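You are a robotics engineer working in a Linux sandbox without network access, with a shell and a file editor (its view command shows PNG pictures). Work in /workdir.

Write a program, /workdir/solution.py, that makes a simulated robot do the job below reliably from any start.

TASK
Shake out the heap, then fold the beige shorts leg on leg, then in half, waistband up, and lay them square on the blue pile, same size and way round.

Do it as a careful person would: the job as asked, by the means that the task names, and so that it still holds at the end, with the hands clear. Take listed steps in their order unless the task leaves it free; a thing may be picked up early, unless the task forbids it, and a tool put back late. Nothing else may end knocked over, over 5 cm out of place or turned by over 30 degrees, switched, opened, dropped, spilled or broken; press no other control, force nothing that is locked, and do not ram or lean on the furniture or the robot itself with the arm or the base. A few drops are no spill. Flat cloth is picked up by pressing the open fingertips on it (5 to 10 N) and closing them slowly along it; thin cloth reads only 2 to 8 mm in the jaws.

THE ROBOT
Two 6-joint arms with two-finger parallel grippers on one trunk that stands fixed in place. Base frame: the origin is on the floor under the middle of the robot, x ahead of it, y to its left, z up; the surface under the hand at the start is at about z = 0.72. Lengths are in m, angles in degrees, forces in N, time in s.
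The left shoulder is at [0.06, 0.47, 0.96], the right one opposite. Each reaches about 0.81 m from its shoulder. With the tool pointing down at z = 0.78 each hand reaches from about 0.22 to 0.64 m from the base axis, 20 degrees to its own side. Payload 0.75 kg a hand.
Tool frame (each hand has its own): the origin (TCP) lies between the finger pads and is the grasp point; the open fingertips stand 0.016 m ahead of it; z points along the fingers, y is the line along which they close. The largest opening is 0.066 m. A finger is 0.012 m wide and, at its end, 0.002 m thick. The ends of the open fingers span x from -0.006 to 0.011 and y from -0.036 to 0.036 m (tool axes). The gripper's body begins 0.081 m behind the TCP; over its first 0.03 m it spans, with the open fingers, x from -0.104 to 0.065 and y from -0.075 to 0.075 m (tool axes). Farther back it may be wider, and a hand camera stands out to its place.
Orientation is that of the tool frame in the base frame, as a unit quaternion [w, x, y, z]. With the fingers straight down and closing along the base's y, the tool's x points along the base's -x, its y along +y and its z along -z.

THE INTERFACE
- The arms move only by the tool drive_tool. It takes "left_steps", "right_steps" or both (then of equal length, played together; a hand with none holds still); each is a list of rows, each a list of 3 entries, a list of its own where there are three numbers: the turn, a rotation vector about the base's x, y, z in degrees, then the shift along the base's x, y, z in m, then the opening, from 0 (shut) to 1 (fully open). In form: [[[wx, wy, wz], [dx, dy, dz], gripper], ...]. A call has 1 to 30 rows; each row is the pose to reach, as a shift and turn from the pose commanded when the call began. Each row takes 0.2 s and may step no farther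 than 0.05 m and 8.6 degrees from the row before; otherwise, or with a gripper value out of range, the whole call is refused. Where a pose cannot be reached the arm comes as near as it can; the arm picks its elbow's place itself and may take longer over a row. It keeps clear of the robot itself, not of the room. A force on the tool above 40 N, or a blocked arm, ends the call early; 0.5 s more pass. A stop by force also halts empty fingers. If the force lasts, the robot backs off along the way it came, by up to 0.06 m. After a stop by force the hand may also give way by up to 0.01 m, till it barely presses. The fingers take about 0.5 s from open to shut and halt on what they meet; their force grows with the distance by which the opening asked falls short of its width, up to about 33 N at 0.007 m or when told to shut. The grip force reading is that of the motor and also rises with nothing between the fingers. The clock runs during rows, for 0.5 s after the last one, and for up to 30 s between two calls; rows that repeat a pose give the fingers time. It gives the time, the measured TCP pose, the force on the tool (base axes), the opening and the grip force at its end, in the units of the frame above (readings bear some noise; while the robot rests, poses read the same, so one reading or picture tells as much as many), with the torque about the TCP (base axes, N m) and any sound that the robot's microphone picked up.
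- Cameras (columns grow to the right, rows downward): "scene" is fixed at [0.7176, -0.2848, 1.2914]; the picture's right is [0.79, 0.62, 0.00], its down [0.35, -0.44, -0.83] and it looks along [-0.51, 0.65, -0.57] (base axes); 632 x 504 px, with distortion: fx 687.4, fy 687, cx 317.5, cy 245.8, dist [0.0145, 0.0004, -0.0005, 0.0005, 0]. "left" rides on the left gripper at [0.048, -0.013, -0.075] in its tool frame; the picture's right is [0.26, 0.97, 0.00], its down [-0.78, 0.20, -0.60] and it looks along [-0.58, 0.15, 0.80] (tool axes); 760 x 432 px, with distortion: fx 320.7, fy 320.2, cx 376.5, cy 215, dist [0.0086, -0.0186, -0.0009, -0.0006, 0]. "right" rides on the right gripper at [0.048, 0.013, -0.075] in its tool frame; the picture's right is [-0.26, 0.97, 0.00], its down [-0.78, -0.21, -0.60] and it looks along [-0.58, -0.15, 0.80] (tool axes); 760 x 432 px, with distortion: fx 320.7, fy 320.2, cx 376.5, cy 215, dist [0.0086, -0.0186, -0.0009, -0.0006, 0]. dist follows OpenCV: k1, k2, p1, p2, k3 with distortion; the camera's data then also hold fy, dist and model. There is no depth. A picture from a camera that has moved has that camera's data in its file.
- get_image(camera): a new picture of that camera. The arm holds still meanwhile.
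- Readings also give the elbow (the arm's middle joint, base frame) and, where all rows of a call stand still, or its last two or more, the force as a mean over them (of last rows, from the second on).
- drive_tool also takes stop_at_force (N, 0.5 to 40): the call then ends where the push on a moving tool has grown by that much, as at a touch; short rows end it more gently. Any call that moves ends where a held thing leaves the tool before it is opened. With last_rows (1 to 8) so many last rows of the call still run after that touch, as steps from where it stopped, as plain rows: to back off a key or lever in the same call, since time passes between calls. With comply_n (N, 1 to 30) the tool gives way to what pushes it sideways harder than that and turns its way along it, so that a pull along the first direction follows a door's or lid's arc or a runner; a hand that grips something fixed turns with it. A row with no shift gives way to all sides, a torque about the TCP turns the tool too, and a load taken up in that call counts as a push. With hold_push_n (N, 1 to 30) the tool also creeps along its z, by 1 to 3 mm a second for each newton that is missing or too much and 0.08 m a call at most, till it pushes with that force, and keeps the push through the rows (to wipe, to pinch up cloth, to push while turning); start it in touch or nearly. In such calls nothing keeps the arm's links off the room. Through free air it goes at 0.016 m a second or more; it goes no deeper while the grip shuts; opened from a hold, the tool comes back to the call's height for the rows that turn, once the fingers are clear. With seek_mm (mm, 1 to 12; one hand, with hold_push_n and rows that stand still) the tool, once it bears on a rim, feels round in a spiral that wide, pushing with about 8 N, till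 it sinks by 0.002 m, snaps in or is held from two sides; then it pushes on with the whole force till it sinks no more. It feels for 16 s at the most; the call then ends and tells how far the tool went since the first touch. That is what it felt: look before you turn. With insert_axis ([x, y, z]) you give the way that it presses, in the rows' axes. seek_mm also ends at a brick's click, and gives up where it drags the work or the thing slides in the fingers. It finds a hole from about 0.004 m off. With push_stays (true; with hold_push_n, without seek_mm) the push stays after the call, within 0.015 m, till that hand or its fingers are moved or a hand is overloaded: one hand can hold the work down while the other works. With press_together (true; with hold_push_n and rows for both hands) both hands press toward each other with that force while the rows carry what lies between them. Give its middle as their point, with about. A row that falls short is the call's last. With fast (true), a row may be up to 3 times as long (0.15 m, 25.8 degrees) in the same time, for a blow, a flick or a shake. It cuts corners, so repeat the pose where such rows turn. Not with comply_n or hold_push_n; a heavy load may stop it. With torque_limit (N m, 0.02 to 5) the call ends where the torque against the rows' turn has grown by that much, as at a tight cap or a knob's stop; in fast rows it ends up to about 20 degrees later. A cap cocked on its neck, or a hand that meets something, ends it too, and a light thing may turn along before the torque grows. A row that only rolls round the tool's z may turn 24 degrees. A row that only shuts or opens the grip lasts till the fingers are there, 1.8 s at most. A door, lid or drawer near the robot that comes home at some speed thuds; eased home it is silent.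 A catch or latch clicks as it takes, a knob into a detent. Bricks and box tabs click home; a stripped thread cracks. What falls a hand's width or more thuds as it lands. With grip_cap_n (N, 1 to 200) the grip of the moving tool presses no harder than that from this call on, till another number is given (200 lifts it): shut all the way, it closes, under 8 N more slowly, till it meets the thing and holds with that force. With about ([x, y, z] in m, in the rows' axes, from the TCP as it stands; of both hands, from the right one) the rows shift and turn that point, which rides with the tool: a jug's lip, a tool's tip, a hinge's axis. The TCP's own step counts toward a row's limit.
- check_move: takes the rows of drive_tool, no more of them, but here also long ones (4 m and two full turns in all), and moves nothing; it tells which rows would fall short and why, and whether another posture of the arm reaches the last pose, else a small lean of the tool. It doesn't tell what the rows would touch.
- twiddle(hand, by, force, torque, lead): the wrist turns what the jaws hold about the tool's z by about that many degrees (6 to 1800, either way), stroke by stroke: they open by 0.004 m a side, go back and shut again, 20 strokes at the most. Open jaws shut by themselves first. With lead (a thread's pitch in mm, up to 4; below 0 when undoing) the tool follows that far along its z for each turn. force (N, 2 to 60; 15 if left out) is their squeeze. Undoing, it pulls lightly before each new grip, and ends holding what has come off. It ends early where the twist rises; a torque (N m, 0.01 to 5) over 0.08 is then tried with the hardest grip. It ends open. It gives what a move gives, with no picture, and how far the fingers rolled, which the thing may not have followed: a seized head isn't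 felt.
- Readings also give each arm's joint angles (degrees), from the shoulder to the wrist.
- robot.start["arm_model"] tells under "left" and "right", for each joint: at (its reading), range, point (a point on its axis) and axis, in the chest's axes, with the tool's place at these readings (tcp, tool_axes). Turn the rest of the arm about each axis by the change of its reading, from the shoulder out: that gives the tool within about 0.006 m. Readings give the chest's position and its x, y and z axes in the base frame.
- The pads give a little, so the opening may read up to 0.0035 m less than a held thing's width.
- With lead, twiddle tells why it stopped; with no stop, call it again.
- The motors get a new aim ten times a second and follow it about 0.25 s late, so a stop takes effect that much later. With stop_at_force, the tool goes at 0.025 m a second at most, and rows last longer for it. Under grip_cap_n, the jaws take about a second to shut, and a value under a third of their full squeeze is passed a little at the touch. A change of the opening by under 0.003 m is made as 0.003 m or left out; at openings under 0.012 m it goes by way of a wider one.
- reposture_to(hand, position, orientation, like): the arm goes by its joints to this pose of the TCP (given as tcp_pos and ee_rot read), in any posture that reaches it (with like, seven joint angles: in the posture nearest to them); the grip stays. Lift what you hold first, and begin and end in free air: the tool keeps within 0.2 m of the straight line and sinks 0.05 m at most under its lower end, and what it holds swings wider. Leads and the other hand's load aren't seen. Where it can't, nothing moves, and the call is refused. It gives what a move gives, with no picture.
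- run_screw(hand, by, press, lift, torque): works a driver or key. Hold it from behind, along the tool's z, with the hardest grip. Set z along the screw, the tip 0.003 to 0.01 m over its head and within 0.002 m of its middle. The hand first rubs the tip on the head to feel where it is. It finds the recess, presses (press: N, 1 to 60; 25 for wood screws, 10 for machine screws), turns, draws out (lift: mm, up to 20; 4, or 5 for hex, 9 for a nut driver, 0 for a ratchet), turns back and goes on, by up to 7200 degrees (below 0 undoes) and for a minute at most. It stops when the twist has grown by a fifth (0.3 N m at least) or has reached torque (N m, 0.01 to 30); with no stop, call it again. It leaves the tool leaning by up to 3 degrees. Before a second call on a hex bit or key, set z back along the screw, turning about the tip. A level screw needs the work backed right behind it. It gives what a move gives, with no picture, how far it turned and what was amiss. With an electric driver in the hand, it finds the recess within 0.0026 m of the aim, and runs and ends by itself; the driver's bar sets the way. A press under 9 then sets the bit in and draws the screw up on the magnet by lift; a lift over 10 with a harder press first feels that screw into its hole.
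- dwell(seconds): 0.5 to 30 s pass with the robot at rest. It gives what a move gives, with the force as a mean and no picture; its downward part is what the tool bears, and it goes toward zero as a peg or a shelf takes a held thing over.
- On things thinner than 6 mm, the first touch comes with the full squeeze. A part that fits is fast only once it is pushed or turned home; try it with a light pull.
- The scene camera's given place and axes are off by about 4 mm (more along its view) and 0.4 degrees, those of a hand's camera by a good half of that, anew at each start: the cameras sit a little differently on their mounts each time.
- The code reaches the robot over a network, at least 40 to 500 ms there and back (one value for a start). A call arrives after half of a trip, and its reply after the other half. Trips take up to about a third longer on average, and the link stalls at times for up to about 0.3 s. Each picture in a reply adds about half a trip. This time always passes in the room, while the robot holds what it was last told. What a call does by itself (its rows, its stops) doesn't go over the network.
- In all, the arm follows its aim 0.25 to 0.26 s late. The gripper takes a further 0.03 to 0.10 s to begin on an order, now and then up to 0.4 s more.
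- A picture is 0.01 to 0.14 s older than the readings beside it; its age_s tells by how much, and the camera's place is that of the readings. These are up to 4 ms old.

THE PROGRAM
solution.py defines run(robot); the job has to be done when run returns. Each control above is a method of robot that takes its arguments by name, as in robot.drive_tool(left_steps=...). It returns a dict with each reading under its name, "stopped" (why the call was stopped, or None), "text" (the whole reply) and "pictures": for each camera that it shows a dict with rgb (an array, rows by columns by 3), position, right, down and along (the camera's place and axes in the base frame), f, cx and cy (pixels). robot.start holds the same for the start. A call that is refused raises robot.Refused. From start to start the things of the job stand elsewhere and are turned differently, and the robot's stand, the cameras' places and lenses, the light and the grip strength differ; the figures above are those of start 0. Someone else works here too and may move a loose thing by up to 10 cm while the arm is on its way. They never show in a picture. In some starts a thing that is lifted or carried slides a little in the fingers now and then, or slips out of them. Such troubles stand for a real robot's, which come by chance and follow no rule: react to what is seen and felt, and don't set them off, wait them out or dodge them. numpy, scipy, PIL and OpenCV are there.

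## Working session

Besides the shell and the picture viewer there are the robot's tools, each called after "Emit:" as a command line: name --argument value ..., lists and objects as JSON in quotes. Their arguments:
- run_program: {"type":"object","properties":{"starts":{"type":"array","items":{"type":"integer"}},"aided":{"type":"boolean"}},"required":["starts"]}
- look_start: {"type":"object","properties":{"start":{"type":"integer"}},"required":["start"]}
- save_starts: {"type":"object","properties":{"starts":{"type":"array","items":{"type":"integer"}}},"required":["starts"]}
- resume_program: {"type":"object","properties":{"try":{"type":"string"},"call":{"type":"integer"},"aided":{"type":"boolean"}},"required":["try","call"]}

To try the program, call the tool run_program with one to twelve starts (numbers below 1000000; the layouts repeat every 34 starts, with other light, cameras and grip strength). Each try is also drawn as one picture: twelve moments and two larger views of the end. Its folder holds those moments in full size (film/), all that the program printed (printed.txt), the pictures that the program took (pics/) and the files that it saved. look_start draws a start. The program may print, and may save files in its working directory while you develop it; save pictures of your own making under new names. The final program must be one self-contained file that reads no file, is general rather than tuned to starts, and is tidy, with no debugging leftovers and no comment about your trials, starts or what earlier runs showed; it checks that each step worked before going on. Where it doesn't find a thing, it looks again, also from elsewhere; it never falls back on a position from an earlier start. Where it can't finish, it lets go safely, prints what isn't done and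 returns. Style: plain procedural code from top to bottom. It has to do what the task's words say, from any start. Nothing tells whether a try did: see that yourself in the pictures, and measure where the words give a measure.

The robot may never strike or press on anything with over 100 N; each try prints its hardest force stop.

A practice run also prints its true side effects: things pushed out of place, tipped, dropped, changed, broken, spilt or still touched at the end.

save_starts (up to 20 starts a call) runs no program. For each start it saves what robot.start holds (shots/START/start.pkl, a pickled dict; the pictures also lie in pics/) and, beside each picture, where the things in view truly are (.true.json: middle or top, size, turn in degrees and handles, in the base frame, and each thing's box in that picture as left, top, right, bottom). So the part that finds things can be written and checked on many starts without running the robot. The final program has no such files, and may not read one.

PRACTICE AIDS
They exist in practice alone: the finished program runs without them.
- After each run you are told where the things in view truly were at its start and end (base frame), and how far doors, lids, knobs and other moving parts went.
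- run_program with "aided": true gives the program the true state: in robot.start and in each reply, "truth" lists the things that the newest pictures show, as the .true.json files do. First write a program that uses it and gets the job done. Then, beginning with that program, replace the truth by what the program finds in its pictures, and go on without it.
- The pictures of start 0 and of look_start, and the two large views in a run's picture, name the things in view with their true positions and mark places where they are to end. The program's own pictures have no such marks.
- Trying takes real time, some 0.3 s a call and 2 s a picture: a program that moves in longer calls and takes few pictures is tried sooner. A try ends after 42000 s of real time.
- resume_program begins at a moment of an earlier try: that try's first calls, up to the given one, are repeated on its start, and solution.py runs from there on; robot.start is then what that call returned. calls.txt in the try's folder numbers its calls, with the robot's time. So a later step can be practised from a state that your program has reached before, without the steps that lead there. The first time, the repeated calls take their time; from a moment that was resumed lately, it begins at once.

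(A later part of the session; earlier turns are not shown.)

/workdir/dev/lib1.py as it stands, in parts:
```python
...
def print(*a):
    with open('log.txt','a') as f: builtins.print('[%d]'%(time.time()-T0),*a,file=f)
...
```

```bash
cd /workdir/dev; cat > t_db.py <<'E'
import re,glob,numpy as np,sys
for run in map(int,sys.argv[1].split(',')):
  for d in sorted(glob.glob(f'/workdir/runs/{run:03d}_start*')):
    T=open(d+'/log.txt').read()
    for m in re.finditer(r'doubled (\[.*?\]) (\[\[.*?\]\]) true (\[\[.*?\]\])',T):
        q=np.array(eval(m[3]))*1000; pre=T[:m.start()]; 
        w=re.findall(r'hung (?:left|right).* w (\S+)',pre)[-2:]; fl=re.findall(r'\] flat .* (\S+) (\S+)\n',pre)[-1]; ins=re.findall(r'inseams (.*)',pre)[-1]; sp=re.findall(r'span (\S+) (\S+)\n',pre)[-1]; pl=re.findall(r'place (.*)',pre)[-1]
        print(run,d.split('start')[1].rjust(3),'Hlow-Hup %4d %4d  Wlow-Wup %4d %4d'%(*(q[1]-q[0]),*(q[2]-q[3])),'Hup',q[0].round(),'flat',*fl,'span',*sp,pl.replace(' ',''),'h',ins.split('] ')[1].split()[0]); break
E
python3 t_db.py 27,28,29,30,31,33
```

```text
27 181 Hlow-Hup    3  -23  Wlow-Wup   10  -20 Hup [207. 287.] flat 0.383 0.964 span 0.401 0.382 [0.57,0.11,100.0] h 0.132
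27 185 Hlow-Hup   -7   35  Wlow-Wup    1   12 Hup [215. 250.] flat 0.382 0.974 span 0.416 0.399 [0.57,0.12,103.0] h 0.132
27 188 Hlow-Hup   -8    5  Wlow-Wup  -10   -5 Hup [223. 260.] flat 0.374 0.972 span 0.393 0.379 [0.58,0.1,103.0] h 0.132
27 189 Hlow-Hup   31  -47  Wlow-Wup   19    6 Hup [192. 279.] flat 0.38 0.97 span 0.422 0.396 [0.57,0.11,103.0] h 0.132
27 193 Hlow-Hup   -6   26  Wlow-Wup   -9   11 Hup [216. 263.] flat 0.375 0.947 span 0.413 0.394 [0.57,0.11,103.0] h 0.132
27 194 Hlow-Hup  -24   21  Wlow-Wup  -15  -25 Hup [223. 263.] flat 0.375 0.924 span 0.414 0.387 [0.59,0.1,100.0] h 0.132
27 195 Hlow-Hup   13    4  Wlow-Wup    3  -11 Hup [210. 258.] flat 0.379 0.977 span 0.403 0.395 [0.57,0.11,100.0] h 0.132
27 198 Hlow-Hup  -15   21  Wlow-Wup   -5   -1 Hup [219. 261.] flat 0.375 0.927 span 0.412 0.393 [0.58,0.1,103.0] h 0.132
27 200 Hlow-Hup    8    7  Wlow-Wup    2  -16 Hup [209. 281.] flat 0.384 0.928 span 0.42 0.402 [0.57,0.1,103.0] h 0.132
27 202 Hlow-Hup  -11 -105  Wlow-Wup   32  -59 Hup [206. 271.] flat 0.379 0.96 span 0.388 0.373 [0.58,0.1,103.0] h 0.132
28 204 Hlow-Hup   26  105  Wlow-Wup  -12   -9 Hup [192. 145.] flat 0.375 0.959 span 0.402 0.389 [0.57,0.12,103.0] h 0.132
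28 205 Hlow-Hup    4   21  Wlow-Wup    2  -20 Hup [217. 259.] flat 0.377 0.919 span 0.424 0.401 [0.57,0.12,103.0] h 0.132
28 206 Hlow-Hup   17  110  Wlow-Wup  -34   -1 Hup [186. 177.] flat 0.378 0.964 span 0.406 0.394 [0.58,0.06,103.0] h 0.132
28 207 Hlow-Hup   39   81  Wlow-Wup   -7   -6 Hup [176. 179.] flat 0.383 0.97 span 0.413 0.399 [0.58,0.08,103.0] h 0.165
28 209 Hlow-Hup  -25 -127  Wlow-Wup   20  -20 Hup [220. 239.] flat 0.372 0.959 span 0.401 0.378 [0.59,0.04,106.0] h 0.165
28 211 Hlow-Hup   31   98  Wlow-Wup    2  -20 Hup [178. 177.] flat 0.376 0.915 span 0.409 0.391 [0.57,0.1,103.0] h 0.132
28 217 Hlow-Hup   -3   10  Wlow-Wup   -3  -19 Hup [221. 265.] flat 0.376 0.966 span 0.413 0.388 [0.59,0.1,100.0] h 0.132
28 221 Hlow-Hup   -3    3  Wlow-Wup  -14  -29 Hup [214. 268.] flat 0.381 0.966 span 0.402 0.389 [0.57,0.06,106.0] h 0.132
28 224 Hlow-Hup   11   74  Wlow-Wup  -12  -11 Hup [195. 210.] flat 0.375 0.942 span 0.414 0.396 [0.57,0.1,103.0] h 0.132
28 226 Hlow-Hup    8   -6  Wlow-Wup    3  -18 Hup [217. 267.] flat 0.377 0.965 span 0.415 0.391 [0.58,0.07,103.0] h 0.165
28 233 Hlow-Hup    0   -6  Wlow-Wup   -1  -40 Hup [210. 257.] flat 0.37 0.967 span 0.386 0.373 [0.57,0.1,100.0] h 0.132
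29  12 Hlow-Hup   12  -16  Wlow-Wup    5  -16 Hup [208. 274.] flat 0.372 0.959 span 0.415 0.393 [0.58,0.08,106.0] h 0.132
29  17 Hlow-Hup   -7   19  Wlow-Wup  -15  -18 Hup [217. 232.] flat 0.379 0.969 span 0.396 0.379 [0.57,0.06,106.0] h 0.132
29   2 Hlow-Hup  -26   57  Wlow-Wup  -16  -24 Hup [226. 215.] flat 0.386 0.968 span 0.407 0.388 [0.59,0.05,103.0] h 0.132
29   5 Hlow-Hup  -60 -138  Wlow-Wup   16  -62 Hup [219. 232.] flat 0.378 0.965 span 0.396 0.378 [0.58,0.04,103.0] h 0.165
29   6 Hlow-Hup   10   95  Wlow-Wup  -18   -5 Hup [194. 175.] flat 0.382 0.947 span 0.398 0.382 [0.56,0.1,100.0] h 0.132
29   8 Hlow-Hup    9  -18  Wlow-Wup   -5   -1 Hup [210. 257.] flat 0.371 0.97 span 0.397 0.382 [0.58,0.1,103.0] h 0.132
30 240 Hlow-Hup   11  -19  Wlow-Wup    6  -24 Hup [198. 279.] flat 0.384 0.961 span 0.413 0.391 [0.59,0.05,103.0] h 0.132
30 242 Hlow-Hup    5  -10  Wlow-Wup    4  -14 Hup [214. 262.] flat 0.373 0.916 span 0.401 0.382 [0.58,0.1,103.0] h 0.132
30 243 Hlow-Hup   -1   -2  Wlow-Wup    2    3 Hup [212. 262.] flat 0.37 0.969 span 0.411 0.386 [0.59,0.04,106.0] h 0.132
30 247 Hlow-Hup   12  -24  Wlow-Wup    1    5 Hup [203. 270.] flat 0.376 0.964 span 0.41 0.39 [0.58,0.08,103.0] h 0.165
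30 248 Hlow-Hup    6  -28  Wlow-Wup   -2  -10 Hup [207. 265.] flat 0.372 0.964 span 0.397 0.385 [0.58,0.1,103.0] h 0.132
30 252 Hlow-Hup   22  -18  Wlow-Wup  -10   -1 Hup [191. 274.] flat 0.37 0.971 span 0.394 0.37 [0.57,0.12,103.0] h 0.132
30 253 Hlow-Hup   65   92  Wlow-Wup   -5  -22 Hup [151. 157.] flat 0.391 0.97 span 0.418 0.397 [0.57,0.11,103.0] h 0.132
30 254 Hlow-Hup  -11   18  Wlow-Wup   -5   -9 Hup [213. 256.] flat 0.388 0.955 span 0.426 0.407 [0.59,0.1,100.0] h 0.132
30 259 Hlow-Hup   29   84  Wlow-Wup   -6   -7 Hup [180. 186.] flat 0.379 0.936 span 0.414 0.393 [0.56,0.1,97.0] h 0.132
30 262 Hlow-Hup   -6   17  Wlow-Wup  -10  -16 Hup [214. 255.] flat 0.377 0.925 span 0.402 0.387 [0.59,0.1,100.0] h 0.132
30 264 Hlow-Hup   19   23  Wlow-Wup    7  -15 Hup [195. 248.] flat 0.376 0.959 span 0.416 0.388 [0.58,0.09,103.0] h 0.132
30 271 Hlow-Hup    3    1  Wlow-Wup    8  -18 Hup [207. 276.] flat 0.378 0.902 span 0.4 0.388 [0.57,0.1,100.0] h 0.132
33 340 Hlow-Hup   38   33  Wlow-Wup   -2    1 Hup [172. 193.] flat 0.366 0.959 span 0.403 0.388 [0.57,0.12,103.0] h 0.132
33 342 Hlow-Hup   -7   -1  Wlow-Wup  -19   -8 Hup [214. 262.] flat 0.385 0.965 span 0.409 0.39 [0.58,0.06,103.0] h 0.132
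33 345 Hlow-Hup -168  -15  Wlow-Wup  -56   -6 Hup [244. 190.] flat 0.376 0.968 span 0.413 0.398 [0.59,0.05,106.0] h 0.132
33 346 Hlow-Hup   -4   13  Wlow-Wup   -7  -26 Hup [208. 260.] flat 0.379 0.922 span 0.412 0.389 [0.56,0.1,100.0] h 0.132
33 349 Hlow-Hup   13   -7  Wlow-Wup    3   -5 Hup [220. 254.] flat 0.374 0.962 span 0.4 0.38 [0.58,0.08,103.0] h 0.132
33 354 Hlow-Hup   40   89  Wlow-Wup  -10    0 Hup [178. 161.] flat 0.376 0.908 span 0.403 0.387 [0.57,0.11,100.0] h 0.132
33 357 Hlow-Hup   17   27  Wlow-Wup   -8   -5 Hup [208. 219.] flat 0.384 0.974 span 0.4 0.383 [0.57,0.06,106.0] h 0.132
33 361 Hlow-Hup  -11    7  Wlow-Wup  -14  -32 Hup [208. 267.] flat 0.379 0.98 span 0.402 0.386 [0.56,0.1,97.0] h 0.132
33 364 Hlow-Hup   -1   51  Wlow-Wup   18   -4 Hup [211. 235.] flat 0.37 0.978 span 0.407 0.386 [0.59,0.1,100.0] h 0.132
33 369 Hlow-Hup   -1  -25  Wlow-Wup  -10  -30 Hup [211. 290.] flat 0.37 0.935 span 0.404 0.394 [0.57,0.1,100.0] h 0.132
```

```bash
cd /workdir/dev; ls; wc -l a_arm.py b_see.py c_find.py d_job.py; cat clean.sh build.sh
```

```text
a_arm.py
a_arm_018.py
a_arm_019.py
a_arm_020.py
a_arm_021.py
a_arm_022.py
a_arm_023.py
a_arm_025.py
a_arm_026.py
a_arm_027.py
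a_arm_028.py
a_arm_029.py
a_arm_030.py
a_arm_031.py
a_arm_034.py
a_arm_old.py
b_see.py
b_see_025.py
b_see_026.py
b_see_027.py
b_see_028.py
b_see_029.py
b_see_030.py
b_see_031.py
b_see_034.py
brief.py
build.sh
c_find.py
c_find_019.py
c_find_020.py
c_find_021.py
c_find_022.py
c_find_023.py
c_find_025.py
c_find_026.py
c_find_027.py
c_find_028.py
c_find_029.py
c_find_030.py
c_find_031.py
c_find_034.py
cal.py
chain.py
clean.sh
clean_035.py
d_job.py
d_job_012.py
d_job_014.py
d_job_017.py
d_job_018.py
d_job_019.py
d_job_020.py
d_job_021.py
d_job_022.py
d_job_023.py
d_job_024.py
d_job_025.py
d_job_026.py
d_job_027.py
d_job_028.py
d_job_029.py
d_job_030.py
d_job_031.py
d_job_034.py
devlib.py
e1.py
e10.py
e11.py
e12.py
e13.py
e14.py
e15.py
e16.py
e17.py
e18.py
e19.py
e2.py
e20.py
e21.py
e22.py
e23.py
e24.py
e25.py
e26.py
e27.py
e28.py
e3.py
e33.py
e34.py
e35.py
e36.py
e36b.py
e37.py
e37b.py
e38.py
e38b.py
e39.py
e39b.py
e4.py
e5.py
e6.py
e7.py
e8.py
e9.py
ed27.py
ed28.py
ed29.py
ed30.py
ed31.py
ed33.py
ed35.py
edit.py
ends035.txt
fitk.py
ids.py
lay.py
lg.sh
lib0.py
lib1.py
lib2.py
mkstate.py
mock.py
mock_v.py
show.py
states.py
t_34.py
t_arm.py
t_b.py
t_b2.py
t_b3.py
t_base.py
t_bask.py
t_bl.py
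t_blue.py
t_cal.py
t_cl.py
t_cl2.py
t_cl3.py
t_col.py
t_col2.py
t_col3.py
t_col4.py
t_corner.py
t_cw.py
t_db.py
t_dbl.py
t_dbl2.py
t_dbl3.py
t_f6.py
t_fan.py
t_fan2.py
t_fan4.py
t_fan5.py
t_fb.py
t_fc.py
t_fc2.py
t_ff.py
t_fit.py
t_fl.py
t_fp.py
t_gap.py
t_gap2.py
t_h31.py
t_half.py
t_heap.py
t_heapc.py
t_hem.py
t_hov.py
t_hov2.py
t_ins.py
t_lb.py
t_lb2.py
t_lb3.py
t_legs.py
t_len.py
t_mf.py
t_mis.py
t_moved.py
t_n.py
t_one.py
t_pair.py
t_pd.py
t_place.py
t_pr.py
t_pr2.py
t_prior.py
t_probe.py
t_rb.py
t_rel.py
t_rs.py
t_sc.py
t_seam.py
t_seam2.py
t_seam3.py
t_sec.py
t_shape.py
t_size.py
t_skid.py
t_slip.py
t_st.py
t_sym.py
t_tfit.py
t_thick.py
t_thin.py
t_top.py
t_tow.py
t_trail.py
t_tw.py
t_tw2.py
t_w.py
t_watch.py
t_wb.py
t_wb2.py
t_wdata.py
t_wfit.py
t_wr.py
t_x.py
t_y.py
t_y2.py
t_yaw.py
t_z.py
u.py
var.sh
widths.py
  260 a_arm.py
  276 b_see.py
  189 c_find.py
  830 d_job.py
 1555 total
#!/bin/bash
cd /workdir; cat dev/a_arm.py dev/b_see.py dev/c_find.py dev/d_job.py | grep -v '# DEV$' > ${1:-solution.py}; python3 -m py_compile ${1:-solution.py}
#!/bin/bash
cd /workdir; cat dev/a_arm.py dev/b_see.py dev/c_find.py dev/d_job.py dev/devlib.py dev/$1.py > solution.py; python3 -m py_compile solution.py
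```

```bash
cd /workdir/dev; cat d_job.py
```

```text
# ---------------------------------------------------------------- looking

def picture(h):
    reply = S['robot'].get_image(camera=h)
    record(h, reply)  # DEV
    view = make_view(h, reply['pictures'][h])
    return settle(view) if 'board' in S['fit'] else view


def rest_way(h):
    p = np.array([0.33, 0.42 * SIDE[h], 1.08])
    return way(p, radial(h, p, 15, 60 * SIDE[h]), 1, 0.12, by_joints=True)


def look_way(h, xy, height, swing=0):
    """Waypoint from which the hand's camera sees xy from above, between its fingers."""
    for lean_to in azimuth(h, xy) + SIDE[h] * np.arange(swing, -41, -10):
        for lean in range(47, 100, 4):
            tool = orient(lean_to + 155 * SIDE[h], lean, lean_to)
            ray = tool.apply([-0.78, 0.13 * SIDE[h], 0.62])
            p = at(xy, TABLE) + ray * height / ray[2] - tool.apply([0.048, -0.013 * SIDE[h], -0.075])
            if reachable(h, p, tool, 0.025):
                return way(p, tool, 1, 0.12, by_joints=True)
    note('NO LOOK', h, xy)  # DEV
    return rest_way(h)


def look(targets, height, swings=(0,), parked=()):
    """Pictures from above of each hand's target."""
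    views = []
    for swing in swings:
        ways = {h: [look_way(h, xy, height, swing)] for h, xy in targets.items()}
        move({**ways, **{h: [rest_way(h)] for h in parked}}, hold=1)
        views += [picture(h) for h in targets]
    return views


def watch():
    """A picture of the pile and what lies beside it, from the right hand high on its own side."""
    wrist = at(SHOULDER['right'][:2] + 0.4 * towards(azimuth('right', S['pile'])), 1.38)
    tool = radial('right', wrist, 15 + np.degrees(np.arctan2(distance('right', S['pile']) - 0.53, 0.55)), -150)
    if (tool * S['right'][1].inv()).magnitude() > np.radians(5):
        move({'right': [way(wrist + HAND * tool.apply(UP), tool, 1, 0.12, by_joints=True)]}, hold=1)
    return picture('right')


def survey():
    """Looks round, calibrates the cameras and finds table, pile, heap and basket."""
    views = [make_view(h, start) for h, start in S['robot'].start['pictures'].items()]
    for rise in (0.0, 0.1):
        for x, y, z, lean, twist in SURVEY_POSES:
            move({h: [way([x, y * SIDE[h], z + rise], radial(h, [x, y * SIDE[h]], lean, twist * SIDE[h]), 1, 0.1)]
                  for h in HANDS}, hold=1)
            views += [picture(h) for h in HANDS]
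        table = guess_table(views)
        if table is None:
            continue
        S['fit']['table'] = table
        calibrate(views, (0.15, 0.08, 0.04))
        pile = find_pile(views)
        if pile is None:
            continue
        S['fit']['board'] = guess_board(views, fit_box(pile))
        calibrate(views, (0.04, 0.02))
        cloth, pile = find_cloth(views)[0], find_pile(views)
        if cloth is None or pile is None:
            continue
        S['pile'], S['middle'], S['basket'] = fit_box(pile), cells_of(cloth).mean(0), find_basket(views)
        S['shape'] = seen_from(place_of(S['pile']), outline(pile))
        S['clutter'] = np.zeros(MAP_SHAPE, bool) if S['basket'] is None else box_mask(S['basket'], 0.008)
        S['near'] = np.sort(box_corners(S['fit']['table'])[:, 0])[:2].mean()
        note('survey', S['near'], S['basket'], S['pile'], S['fit']['left'][6:].round(1), S['fit']['right'][6:].round(1))  # DEV
        return True
    return False


# ---------------------------------------------------------------- handling cloth

def touch_point(xy, tool, level=TABLE):
    """Where the TCP is when the fingertips touch this level at xy."""
    axes = tool.as_matrix()
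    tip = TIP_DEPTH * axes[:, 2]
    return at(xy - tip[:2], level - tip[2] - min(0.011 * axes[2, 0], -0.006 * axes[2, 0]))


def clears_clutter(p, tool):
    """Whether the gripper keeps off what else stands on the table."""
    body = p + tool.apply(GRIPPER)
    return not (sample(S['clutter'], body) & (body[:, 2] < TABLE + BASKET_HEIGHT + 0.005)).any()


def has_room(p, tool):
    """Whether the gripper and the wrist keep off the clutter and off the robot's own stand."""
    along = tool.apply(UP)[0]
    return p[0] - 0.07 * along > NEAREST and p[0] - 0.29 * along > NEAREST - 0.08 and clears_clutter(p, tool)


def clears_left_arm(left, p, tool):
    """Whether the right gripper keeps to the right of the left arm in its pose left."""
    wrist = (left[0] - 0.27 * left[1].apply(UP))[:2]
    body = p + tool.apply([[0, 0, -HAND], [-0.085, 0, -0.11]])
    return seen_from(np.r_[wrist, azimuth('left', wrist)], body[:, :2])[:, 1].max() < -0.095


def pinch_tool(h, places, yaws, leeway=30, best_lean=0, left=None):
    """The tool with level fingertips and about the best lean that reaches the places, its pads about along one of yaws."""
    choices = [(abs(off) * 20 / max(leeway, 1) + abs(lean - best_lean) + 25 * rank, yaw + off, lean)
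               for rank, yaw in enumerate(yaws) for off in range(-leeway, leeway + 1, 10) for lean in range(-36, 46, 4)]
    for _, yaw, lean in sorted(choices):
        tool = orient(yaw, lean, yaw if abs(wrap(yaw - azimuth(h, places[0]))) < 90 else yaw + 180)
        if all(has_room(p, tool) and reachable(h, p - 0.01 * UP, tool, 0.012) and (not left or clears_left_arm(left, p, tool))
               for p in (touch_point(xy, tool) for xy in places)):
            return tool
    return None


def edge_bite(h, point, outward, yaws, **limits):
    """A pinch over an edge: one finger pins the cloth, the other sweeps in from beside it."""
    start = point + outward * (HALF_OPENING - BITE)
    places = [start, start - outward * SWEEP]
    return places + [pinch_tool(h, places, yaws, **limits)]


def ridge_bite(h, edge, outward, yaw, inset, offs=range(0, 91, 10), left=None):
    """A pinch of all layers next to an edge: both fingers stand on the cloth, with the pads as near yaw as the arm allows."""
    for off in offs:
        place = edge - outward * max(inset, MARGIN + HALF_OPENING * towards(off)[1])
        tool = pinch_tool(h, [place], [yaw - SIDE[h] * off], 0, left=left)
        if tool is not None:
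            break
    return [place, place - 0.002 * outward, tool]


def corner_bite(h, corner, facing, depth, **limits):
    """A pinch across the tip of a corner."""
    inward = unit(sum(corner['edges']))
    place = corner['point'] + inward * (depth + corner['blunt'])
    return [place, place + 0.003 * inward, pinch_tool(h, [place], [heading(inward) + facing], 50, **limits)]


def holds(hands, least=0.0005, most=0.035):
    return all(least < S['reply'][h + '_width'] < most for h in hands)


def has_time():
    """Whether it is early enough to shake the shorts out once more."""
    return S['reply']['time_s'] < PATIENCE


def press(touch):
    """Sinks the fingertips of each hand onto its touch point till they push on the cloth."""
    for h in touch:
        S['sent'][h] = reading(h)
    push = {'hold': 7, 'tries': 1, 'hold_push_n': PUSH, 'insert_axis': [0, 0, -1]}
    if not move({h: [way(touch[h] + 0.012 * UP, rows=2)] for h in touch}, **push):
        move({h: [way(rows=3)] for h in touch}, **push)
    report('press', touch)  # DEV
    for h in touch:
        S[h][0] = at(S[h][0], measured(h)[0][2] - 0.005)
        S['sent'][h] = with_errors(h, *S[h][:2], -1)


def pinch(bites, cloth=None, opening=1.0, trust=1.0, level=TABLE):
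    """Presses the open fingertips down and closes them; a bite is where they land, where they meet, and the tool."""
    if any(tool is None for _, _, tool in bites.values()):
        note('no tool', {h: b[0].round(3) for h, b in bites.items()})  # DEV
        return False
    S['facing'].update({h: 90 * np.sign(tool.apply([-1, 0, 0])[1]) for h, (_, _, tool) in bites.items()})
    touch = {h: touch_point(start - SKID * towards(azimuth(h, start)), tool, level) for h, (start, _, tool) in bites.items()}
    ways = {}
    for h, (_, _, tool) in bites.items():
        back = -tool.apply(UP) if cloth is not None and tool.apply([1, 0, 0])[2] < 0 else UP
        above = way(touch[h] + 0.09 * back + 0.08 * UP, tool, 1, 0.11, by_joints=True)
        ways[h] = [above if turn == h else way() for turn in bites] + [way(touch[h] + 0.09 * back)]
    if not move(ways):
        return False
    tag('hover')  # DEV
    for h in bites if cloth is not None else ():
        shift = cloth_shift(picture(h), cloth, bites[h][0])
        if shift is None:
            return False
        touch[h][:2] += trust * shift
    move({h: [way(touch[h] + 0.055 * UP, grip=opening), way(touch[h] + 0.025 * UP)] for h in bites})
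    report('low', bites)  # DEV
    press(touch)
    meet = {h: S[h][0] + at(end - start, 0) for h, (start, end, _) in bites.items()}
    move({h: [way(meet[h], grip=0.15, rows=5), way(meet[h] + 0.006 * UP, grip=0)] for h in bites}, hold=1, grip_cap_n=200)
    report('shut', bites)  # DEV
    move({h: [way(meet[h] + 0.012 * UP, grip=0), way(rows=2), way(meet[h] + 0.05 * UP, rows=2)] for h in bites},
         grip_cap_n=SQUEEZE)
    report('lift', bites)  # DEV
    if not holds(bites, 0.0012):
        release(bites)
        return False
    return True


def release(hands, away=np.zeros(2), rise=0.0):
    """Opens the fingers, and on leaving wipes what stood up between them down towards away."""
    ways = {}
    for h in hands:
        p, tool = S[h][:2]
        ways[h] = []
        for far, up, grip, rows in ((0.01, 0.002 + rise, 0.55, 3), (0.04, 0.01 + rise, 0.55, 3), (0.048, 0.05, 0.55, 2),
                                    (0.03, 0.13, 1, 2)):
            pose = np.maximum(p + at(far * away, up), [min(p[0], NEAREST + 0.01), -1, 0]), tool
            if not (reachable(h, *pose) and clears_clutter(*pose)):
                pose = carry(h, pose[0] + GRIP_DEPTH * tool.apply(UP), tool_yaw(h), lean=30)['pose'][:2]
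            ways[h].append(way(*pose, grip, rows=rows))
    move(ways, grip_cap_n=200)


def set_back(hands, shift=np.zeros(2)):
    """Lowers what was just pinched onto the table again, and lets go."""
    move({h: [way(S[h][0] + at(shift, -0.035), rows=3)] for h in hands})
    release(hands)


def pinch_layers(bites, cloth, widths):
    """Pinches, and again with a hand whose jaws read outside its widths; whether all read thick enough in the end."""
    for attempt, depth in enumerate((0.0, 0.004, 0.011, 0.018)):
        amiss = {h: [point + depth * (not holds([h], widths[h][1])) * unit(end - start) for point in (start, end)] + [tool]
                 for h, (start, end, tool) in bites.items() if not holds([h], *widths[h][:1 if attempt == 3 else 2])}
        if not amiss:
            break
        held = [h for h in amiss if holds([h])]
        if held:
            set_back(held)
        pinch(amiss, cloth if len(amiss) == len(bites) else None)
    return all(holds([h], widths[h][0]) for h in bites)


def carry(h, tip, yaw, step=0.048, lean=0):
    """Waypoint that brings the fingertips to tip, or as far above it as the clutter asks for."""
    for rise in np.arange(0, 0.13, 0.01):
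        p, tool = reach_pose(h, np.r_[max(tip[0], STAND), tip[1], tip[2] + rise], yaw, lean)
        if all(clears_clutter(p + at(0.02 * towards(angle), -0.012), tool) for angle in range(0, 360, 90)):
            break
    return way(p, tool, step=step)


def tool_yaw(h):
    """The yaw that the hand's tool would have if it stood upright, counted on from the arm's own heading."""
    _, _, z, w = (S[h][1] * DOWN.inv()).as_quat()
    return azimuth(h, S[h][0]) + wrap(2 * np.degrees(np.arctan2(z, w)) - azimuth(h, S[h][0]))


def dangle(xy, z, step, twist=-80, swing=-30):
    """Waypoint for the left hand while the shorts hang from it."""
    return way(*reach_pose('left', at(xy, z), azimuth('left', xy) + twist, 42, swing), step=step, by_joints=True)


def shake(hands, times, hold=1):
    move({h: [way(S[h][0] - 0.1 * k * UP, step=0.12) for _ in range(times) for k in (1, 0)] for h in hands}, hold=hold)
    report('shake', hands)  # DEV
    return holds(hands)


def carry_between(span, stations):
    """Carries an edge between the hands; a station is its middle, its yaw, the row length and the tools' lean."""
    move({h: [carry(h, middle + at(SIDE[h] * span / 2 * towards(yaw + 90), 0), yaw + S['facing'][h], step, lean)
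              for middle, yaw, step, lean in stations] for h in HANDS})
    return holds(HANDS)


def fling(lane):
    """Shakes the shorts by their waistband, swings them out along the lane and draws them back to its start."""
    far = max((s for s in np.arange(0.2, 0.42, 0.01)
               if all(distance(h, within(lane, (s, SIDE[h] * WAIST_SPAN / 2))) < FARTHEST for h in HANDS)), default=0.2)
    stroke = np.interp(far, (0.25, 0.33), (0.35, 0.3))
    track = [(far - stroke, 1.31, 0.08, 57), (far, 1.27, stroke / 2.9, 66), (far + 0.008, 1.265, 0.1, 66),
             (far + 0.008, 1.16, 0.12, 63), (far - 0.03, 1.06, 0.12, 54), (0.13, 0.86, 0.07, 27), (0.03, 0.77, 0.045, 0),
             (0, TABLE + 0.012, 0.03, 0)]
    stations = [(at(within(lane, (s, 0)), z), lane[2], step, lean) for s, z, step, lean in track]
    if not (carry_between(WAIST_SPAN - 0.05, [([0.36, lane[1], 1.0], 0, 0.06, 30)])
            and carry_between(WAIST_SPAN, stations[:1]) and shake(HANDS, 3, 2)):
        return False
    note('fling', lane, float(far))  # DEV
    return carry_between(WAIST_SPAN, stations[1:])


def free_lane():
    """The place from which the table is free for the open shorts, between the pile and the basket."""
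    pile, basket = box_corners(S['fit']['board'])[2, 1], cells_of(S['clutter'])[:, 1].max(initial=-1)
    return np.array([max(0.31, S['near'] + 0.08), min(pile - 0.225, np.clip(basket + 0.19, 0.03, 0.07)), 5])


def put_down():
    """Shakes out what the hands still hold and draws it down onto the table; marks the held point as the next to take."""
    lane, held = free_lane(), [h for h in HANDS if holds([h])]
    if len(held) == 2:
        span = np.linalg.norm(fingertip('left') - fingertip('right'))
        carry_between(span, [(at(within(lane, (0.12, 0)), 1.0), 0, 0.06, 33)])
        release(['right'])
    for h in held[:1]:
        points = [at(within(lane, (s, -0.04)), TABLE + z) for s, z in CORNER_TRACK]
        move({OTHER[h]: [rest_way(OTHER[h])]})
        move({h: [carry(h, at(fingertip(h), max(fingertip(h)[2], 1.05)), tool_yaw(h)), carry(h, points[0], tool_yaw(h), 0.08)]})
        shake([h], 2)
        move({h: [carry(h, p, tool_yaw(h), 0.06) for p in points[1:]]})
        S['tip'], S['middle'] = (fingertip(h)[:2], -towards(lane[2])), within(lane, (0.16, 0))
        release([h], -towards(lane[2]))


# ---------------------------------------------------------------- making room

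def mark_basket(place):
    S['basket'][[0, 1, 4]] = place
    S['clutter'] = box_mask(S['basket'], 0.008)


def see_basket():
    """Looks for the basket about where it was left; whether it was seen."""
    tag('basket')  # DEV
    guess, shape = place_of(S['basket']), box_corners(S['basket'] * [0, 0, 1, 1, 0])
    for height, swing in ((0.5, 0), (0.58, -20)):
< truncated lines 319-544 >
... 2 + (astray / 12) ** 2 + length

    return min((np.array([x, y, turn]) for x in np.arange(0.28, 0.52, 0.015) for y in np.arange(0.04, 0.46, 0.015)
                for turn in range(-45, 11, 5)), key=cost)


def hang_and_lay(span, track, lane, lean):
    """Lifts the line between the hands till both halves hang from it, then lays them down along the lane to its start."""
    tips = [fingertip(h)[:2] for h in HANDS]
    here = np.r_[np.mean(tips, 0), heading(tips[0] - tips[1]) - 90]
    S['facing'] = {h: tool_yaw(h) - here[2] for h in HANDS}
    turning = np.linspace(here, np.r_[within(lane, (0.2 * np.sign(track[0][0]), 0)), lane[2]], 5)
    rising = [(at(turning[1], 0.97), turning[1, 2], 0.05, lean)] + [(at(p, 1.17), p[2], 0.07, 0) for p in turning[2:]]
    if not (carry_between(span, rising) and shake(HANDS, 2, 2)):
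        return False
    report('hung'); note('span', float(span), float(np.linalg.norm(fingertip('left') - fingertip('right'))))  # DEV
    scale = min(1, (within(lane, (0, span / 2))[0] - STAND) / max(-track[0][0] * towards(lane[2])[0], CELL))
    return carry_between(span, [(at(within(lane, (scale * s, 0)), TABLE + z), lane[2], step, lean) for s, z, step in track])


def take_inseams(waist, down):
    """The right hand draws the waistband up till the left one can pinch both legs; gives how far from their hems it did."""
    across = towards(heading(down) + 90)
    for x, height in PULLS:
        tag('gap%d' % PULLS.index((x, height)))  # DEV
        top = waist + (x - waist[0]) * down
        hem = top + np.sqrt((RISE + LEG - 0.06) ** 2 - height ** 2) * down
        move({'right': [carry('right', at(xy, TABLE + height), tool_yaw('right'), 0.035) for xy in ((S['right'][0][:2] + top) / 2, top)]})
        report('pull', ['right'])  # DEV
        if not holds(['right']):
            break
        views = look({'left': hem - 0.027 * down}, 0.41, (10,))
        cloth, bare = find_cloth(views)
        if cloth is None:
            continue
        seam = find_inseam(views[0], edge_point(cloth, hem, down, 0.07), down)
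        ends = np.array([edge_point(cloth, seam + side * across, down) for side in (0.04, -0.04)])
        inset = HEM + np.ptp(ends @ down) / 2
        line = ends.mean(0) - inset * down + np.outer(np.arange(-0.04, 0.041, CELL), across)
        gap = line[sample(bare, line)]
        middle = (gap if len(gap) else line).mean(0)
        note('inseams', ends.mean(0), float(height), seam, middle, len(gap) * CELL, 'hem', seen_from(np.r_[hem, heading(down)], middle))  # DEV
        if len(gap) * CELL > WIDEST_GAP:
            continue
        if pinch({'left': [middle, middle - 0.002 * down, pinch_tool('left', [middle], [heading(down)], 20)]}):
            if holds(['left'], BOTH_HEMS, BULKY if (x, height) in PULLS[:2] else 0.035):
                return inset + np.ptp(ends @ down) / 4
            set_back(['left'])
    return None


def fold_legs(cloth, waist, down, length):
    """Takes the shorts up by their centre line, so that leg falls on leg, and lays them down; gives where."""
    bite = ridge_bite('right', waist + 0.004 * towards(heading(down) + 90), -down, heading(down), 0.042)
    if not pinch_layers({'right': bite}, cloth, {'right': (WHOLE_BAND, BULKY)}):
        return None
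    length -= (fingertip('right')[:2] - waist) @ down
    inset = take_inseams(waist, down)
    if inset is None:
        return None
    span, place = length - inset, doubled_place()
    lane = np.r_[within(place, (LEG - inset - span / 2 - 0.007, 0.044)), place[2] - 90]
    if not hang_and_lay(span + SLACK, LEG_TRACK, lane, 0):
        return None
    report('laid'); note('place', place)  # DEV
    S['tip'], S['middle'] = (within(place, DOUBLED[-1]), towards(place[2] + 135)), within(place, (-0.06, 0.14))
    release(HANDS, towards(place[2] - 90), 0.004)
    return place


def fold_bites(ends, place):
    """The bites at both ends of the fold line; the left hand turns aside so that the right one has its pads along it."""
    across, yaw = towards(place[2] + 90), place[2] - 90
    inners = [ridge_bite('left', ends[0], -across, yaw, MARGIN, [off]) for off in range(0, 57, 8)]
    for offs in ((0, 10), (20,), (30,), range(40, 91, 10)):
        for inner in (bite for bite in inners if bite[2] is not None):
            left = touch_point(inner[0] + 0.012 * across, inner[2]), inner[2]
            outer = ridge_bite('right', ends[1], across, yaw, 0.046, offs, left)
            if outer[2] is not None:
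                dev_bites(inner, outer)  # DEV
                return {'left': inner, 'right': outer}
    return None


def take_fold_line(planned):
    """The hands pinch all layers at both ends of the line that halves the doubled shorts, if these lie neatly."""
    for attempt in range(2):
        tag('doubled')  # DEV
        cloth, _ = find_cloth(look(dict(zip(HANDS, within(planned, [(0.09, 0.19), (-0.26, 0.15)]))), 0.55 + 0.04 * attempt))
        if cloth is None:
            continue
        place = fold_corner(cloth & ~S['clutter'], planned)
        ends = [edge_point(cloth, within(place, end), towards(place[2] + side))
                for end, side in (((-SLANT, 0), -90), ((SLANT, 0.27), 90))]
        note('doubled', place, seen_from(place, ends), 'true', seen_from(place, np.array(dev_corners())[:, :2]))  # DEV
        note('misfit', float(doubled_misfit(cloth, place)))  # DEV
        bites = fold_bites(ends, place)
        if bites is None or doubled_misfit(cloth, place) > CRUMPLED and has_time():
            return False
        if pinch_layers(bites, cloth, BOTH_LEGS) or holds(HANDS):
            return True
        for h in HANDS:
            if holds([h]):
                set_back([h])
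    return False


def lay_in_half():
    """Lets the shorts fall in half from the fold line between the hands, and lays them down, waistband on top; gives where."""
    span, place = np.linalg.norm(fingertip('left') - fingertip('right')), folded_place()
    if not hang_and_lay(span + SLACK / 2, HALF_TRACK, np.r_[within(place, (0, -0.135)), place[2]], 33):
        return None
    report('over'); note('place', place)  # DEV
    S['middle'] = within(place, (0.13, -0.14))
    release(['right'], towards(place[2] - 135), 0.004)
    return place


def see_folded(corner):
    """Where the folded shorts lie, whose corner the left hand holds, and whether their outline is about the pile's."""
    tag('folded')  # DEV
    hand = np.r_[fingertip('left')[:2], corner[2]]
    guess = np.r_[within(hand, S['pile'][2:4] * [0.5, -0.5] - [0.03, -0.04]), corner[2]]
    behind_hand = box_mask(np.r_[within(hand, (0, 0.1)), 0.28, 0.4, corner[2]])
    for height in (0.56, 0.62):
        views = look({'right': S['middle'] + [0.02, 0.03]}, height)
        cloth, place = find_cloth(views)[0], find_shape(views, guess, hand[:2], 1)
        if cloth is not None:
            note('folded', place, 'grip', seen_from(place, hand[:2]), misfit(cloth, within(place, S['shape']), behind_hand)); truth('folded')  # DEV
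            return place, (misfit(cloth, within(place, S['shape']), behind_hand) < UNTIDY).all()
    return guess, False


def fold_half(doubled):
    """Folds the doubled shorts in half; gives where they lie and whether they are neat."""
    corner = lay_in_half() if take_fold_line(doubled) else None
    return (None, False) if corner is None else see_folded(corner)


def abandon(place):
    """Lets go of untidily folded shorts where the left hand reaches their waistband's upper corner, and marks that."""
    S['tip'], shift = (within(place, (0.14, -0.045)), towards(place[2] - 35)), np.zeros(2)
    if distance('left', S['tip'][0]) > FARTHEST - 0.05:
        shift = 0.04 * towards(place[2] + 135)
        move({'left': [carry('left', fingertip('left') + at(shift, 0.005), tool_yaw('left'), 0.02)]})
    S['tip'] = S['tip'][0] + shift, S['tip'][1]
    release(['left'], towards(place[2] + 165), 0.004)


# ---------------------------------------------------------------- stacking

def see_pile():
    """Finds where the pile's top is now; whether it was seen."""
    tag('pile')  # DEV
    guess = place_of(S['pile'])
    for swing in (SWING / 2, 0, SWING):
        kind = top_view(look({'left': guess[:2]}, 0.58, (swing,), ['right'])[0], TABLE + PILE_HEIGHT - 0.005)
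        seen = np.float32(np.isin(kind, (BLUE, GREY_BLUE))) - (kind == GREEN) - np.float32(0.8) * (kind == TAN)
        place = best_fit(seen, S['shape'], guess, guess[:2], 0.3, 60)
        note('pile', place - guess, float(seen[polygon_mask(within(place, S['shape']))].mean()))  # DEV
        if seen[polygon_mask(within(place, S['shape']))].mean() > 0.4:
            S['pile'][[0, 1, 4]] = place
            S['fit']['board'][:2] += (place - guess)[:2]
            return True
    return False


def tow_path(lead, place, jerk=0):
    """Where to draw the point lead so that the cloth trails from place onto the pile: the places on the way, and the miss."""
    grip, goal = seen_from(place, lead), place_of(S['pile']) + SPRING_BACK
    arm = grip - HEAVIEST
    trail = np.linalg.norm(arm) + 0.007 / np.linalg.norm(arm)

    def follow(x):
        points, turns = [lead], [place[2] + jerk * min(x[0] / 0.2, 1)]
        for steer in np.interp(np.linspace(0, 5, 20), range(6), x[1:]):
            points.append(points[-1] + x[0] / 20 * towards(turns[-1] + heading(arm) + steer))
            turns.append(turns[-1] + x[0] / 20 * (np.degrees(towards(steer)[1] / trail) + DRIFT))
        last = np.r_[within(np.r_[points[-1], turns[-1]], -grip), turns[-1]]
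        return np.c_[points, turns], (last - goal) * [1, 1, 0.003]

    length = np.linalg.norm((goal - place)[:2]) + 0.01
    best = least_squares(lambda x: np.r_[follow(x)[1] / 0.003, x / [0.3, 60, 60, 60, 50, 35, 25]], np.r_[length, np.zeros(6)],
                         bounds=([0] + [-60] * 6, [1.7 * length + 0.05] + [60] * 6), x_scale=[0.1] + [20] * 6, max_nfev=30)
    track, miss = follow(best.x)
    return track, np.linalg.norm(miss)


def tow(place):
    """Draws the folded shorts onto the pile by what the left hand holds, steering by the right hand's camera."""
    slope, grip = depth_in(box_mask(S['pile'])), seen_from(place, fingertip('left')[:2])
    yaw, lag = tool_yaw('left') - place[2], np.zeros(2)
    tag('carry')  # DEV
    for step, rows in enumerate((5, 5, 6, 7, 9, 13, 20)):
        lead = fingertip('left')[:2]
        track, miss = tow_path(lead, place, JERK * (step == 0))
        if np.linalg.norm(track[-1, :2] - lead) < 0.005 or not holds(['left']):
            break
        stops = track[rows:0:-max(1, int(0.035 / np.linalg.norm(track[1, :2] - lead)))][::-1]
        heights = TABLE + np.interp(sample(slope, stops), (-0.12, -0.06), (0.035, PILE_HEIGHT + LIFT))
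        move({'left': [carry('left', at(stop[:2] + lag, z), yaw + stop[2]) for stop, z in zip(stops, heights)]})
        hand = np.r_[fingertip('left')[:2], stops[-1, 2]]
        lag = np.clip(lag + (stops[-1] - hand)[:2], -0.012, 0.012)
        place = find_shape([watch()], np.r_[within(hand, -grip), hand[2]], hand[:2], 4, lifted=True)
        note('towed', float(miss), 'aim', stops[-1], 'hand', fingertip('left'), 'seen', place, 'grip', seen_from(place, hand[:2]))  # DEV
    move({'left': [carry('left', at(fingertip('left')[:2] + lag, TABLE + PILE_HEIGHT + 0.024), yaw + place[2], 0.02)]})
    release(['left'], towards(place[2] + 165), 0.004)
    return place


def towing_bite(place):
    """The left hand's pinch over the fold, as near the left edge of the folded shorts as the pile's flank allows."""
    points = [within(place, S['pile'][2:4] * [-0.5, 0.5] - [0, inset]) for inset in (0.04, 0.06, 0.08, 0.1)]
    flank = box_mask(S['pile'], 0.04) & ~sample(box_mask(S['pile'], 0.04), place[:2])
    point = next((point for point in points if not sample(flank, point)), points[0])
    return edge_bite('left', point, -towards(place[2]), [place[2] + 90, place[2] - 90])


def stack(place):
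    """Brings the folded shorts square onto the pile; gives None when they lie there, else what is amiss."""
    bite = towing_bite(place)
    lever, better = seen_from(place, [fingertip('left')[:2], bite[1]]) @ [-1, 1]
    if lever < min(LEVER, better - 0.02) and bite[2] is not None:
        note('REGRIP')  # DEV
        release(['left'], towards(place[2] + 165), 0.004)
    for attempt in range(4):
        if holds(['left']):
            place = tow(place)
        tag('end')  # DEV
        views = look({'left': place[:2]}, 0.56, (SWING, 0), ['right'])
        place = find_shape(views, place, place[:2], 0.3)
        miss = np.abs(seen_from(place_of(S['pile']), within(place, S['shape'])) - S['shape']).max()
        note('stacked', place - place_of(S['pile']), float(miss), TR.get('folded blue shorts', {}).get('centre')); truth('end')  # DEV
        if miss < NEAT:
            blue = np.all([top_view(view, TABLE + PILE_HEIGHT / 2) == BLUE for view in views], axis=0)
            return 'the blue pile has shifted' if blobs(blue & box_mask(S['pile'], 0.12) & ~box_mask(S['pile'], 0.02)) else None
        bite = towing_bite(place)
        if attempt == 3 or tow_path(bite[1], place)[1] > 0.4 * miss:
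            break
        pinch({'left': bite}, level=TABLE + (PILE_HEIGHT + 0.01) * sample(box_mask(S['pile'], 0.035), bite[1]))
    return 'the folded shorts lie %.1f cm off the pile' % (100 * miss)


# ---------------------------------------------------------------- the job

def fold_and_stack():
    """Gives None when the shorts lie folded on the pile, else what is left undone."""
    while has_time():
        flat = shake_out()
        doubled = fold_legs(*flat) if flat else None
        place, neat = fold_half(doubled) if doubled is not None and see_pile() else (None, False)
        if neat:
            return stack(place)
        if place is not None and not has_time():
            return stack(place) or 'the shorts lie on the pile, but they are not folded neatly'
        if place is not None:
            abandon(place)
        put_down()
    return 'the shorts could not be folded neatly, and they are not on the pile'


def do_job():
    """Gives a list of what is left undone."""
    if not survey():
        return ['the table, the pile or the heap was not found, so the shorts are neither folded nor stacked']
    if S['basket'] is None:
        return [fold_and_stack()]
    home = place_of(S['basket'])
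    slide_basket(far_corner())
    undone = [fold_and_stack()]
    see_basket()
    if not slide_basket(home):
        undone.append('the basket was not seen back in its place')
    return undone


def run(robot):
    S.update(robot=robot, reply=robot.start, tip=None, facing={},
             fit={'scene': np.zeros(6), 'left': np.zeros(12), 'right': np.zeros(12)})
    S['sent'] = {h: reading(h) for h in HANDS}
    for h in HANDS:
        S[h] = measured(h) + [1.0]
    dev_start()  # DEV
    undone = do_job()
    move({h: [rest_way(h)] for h in HANDS})
    for what in filter(None, undone):
        print('Not done: %s.' % what)
```

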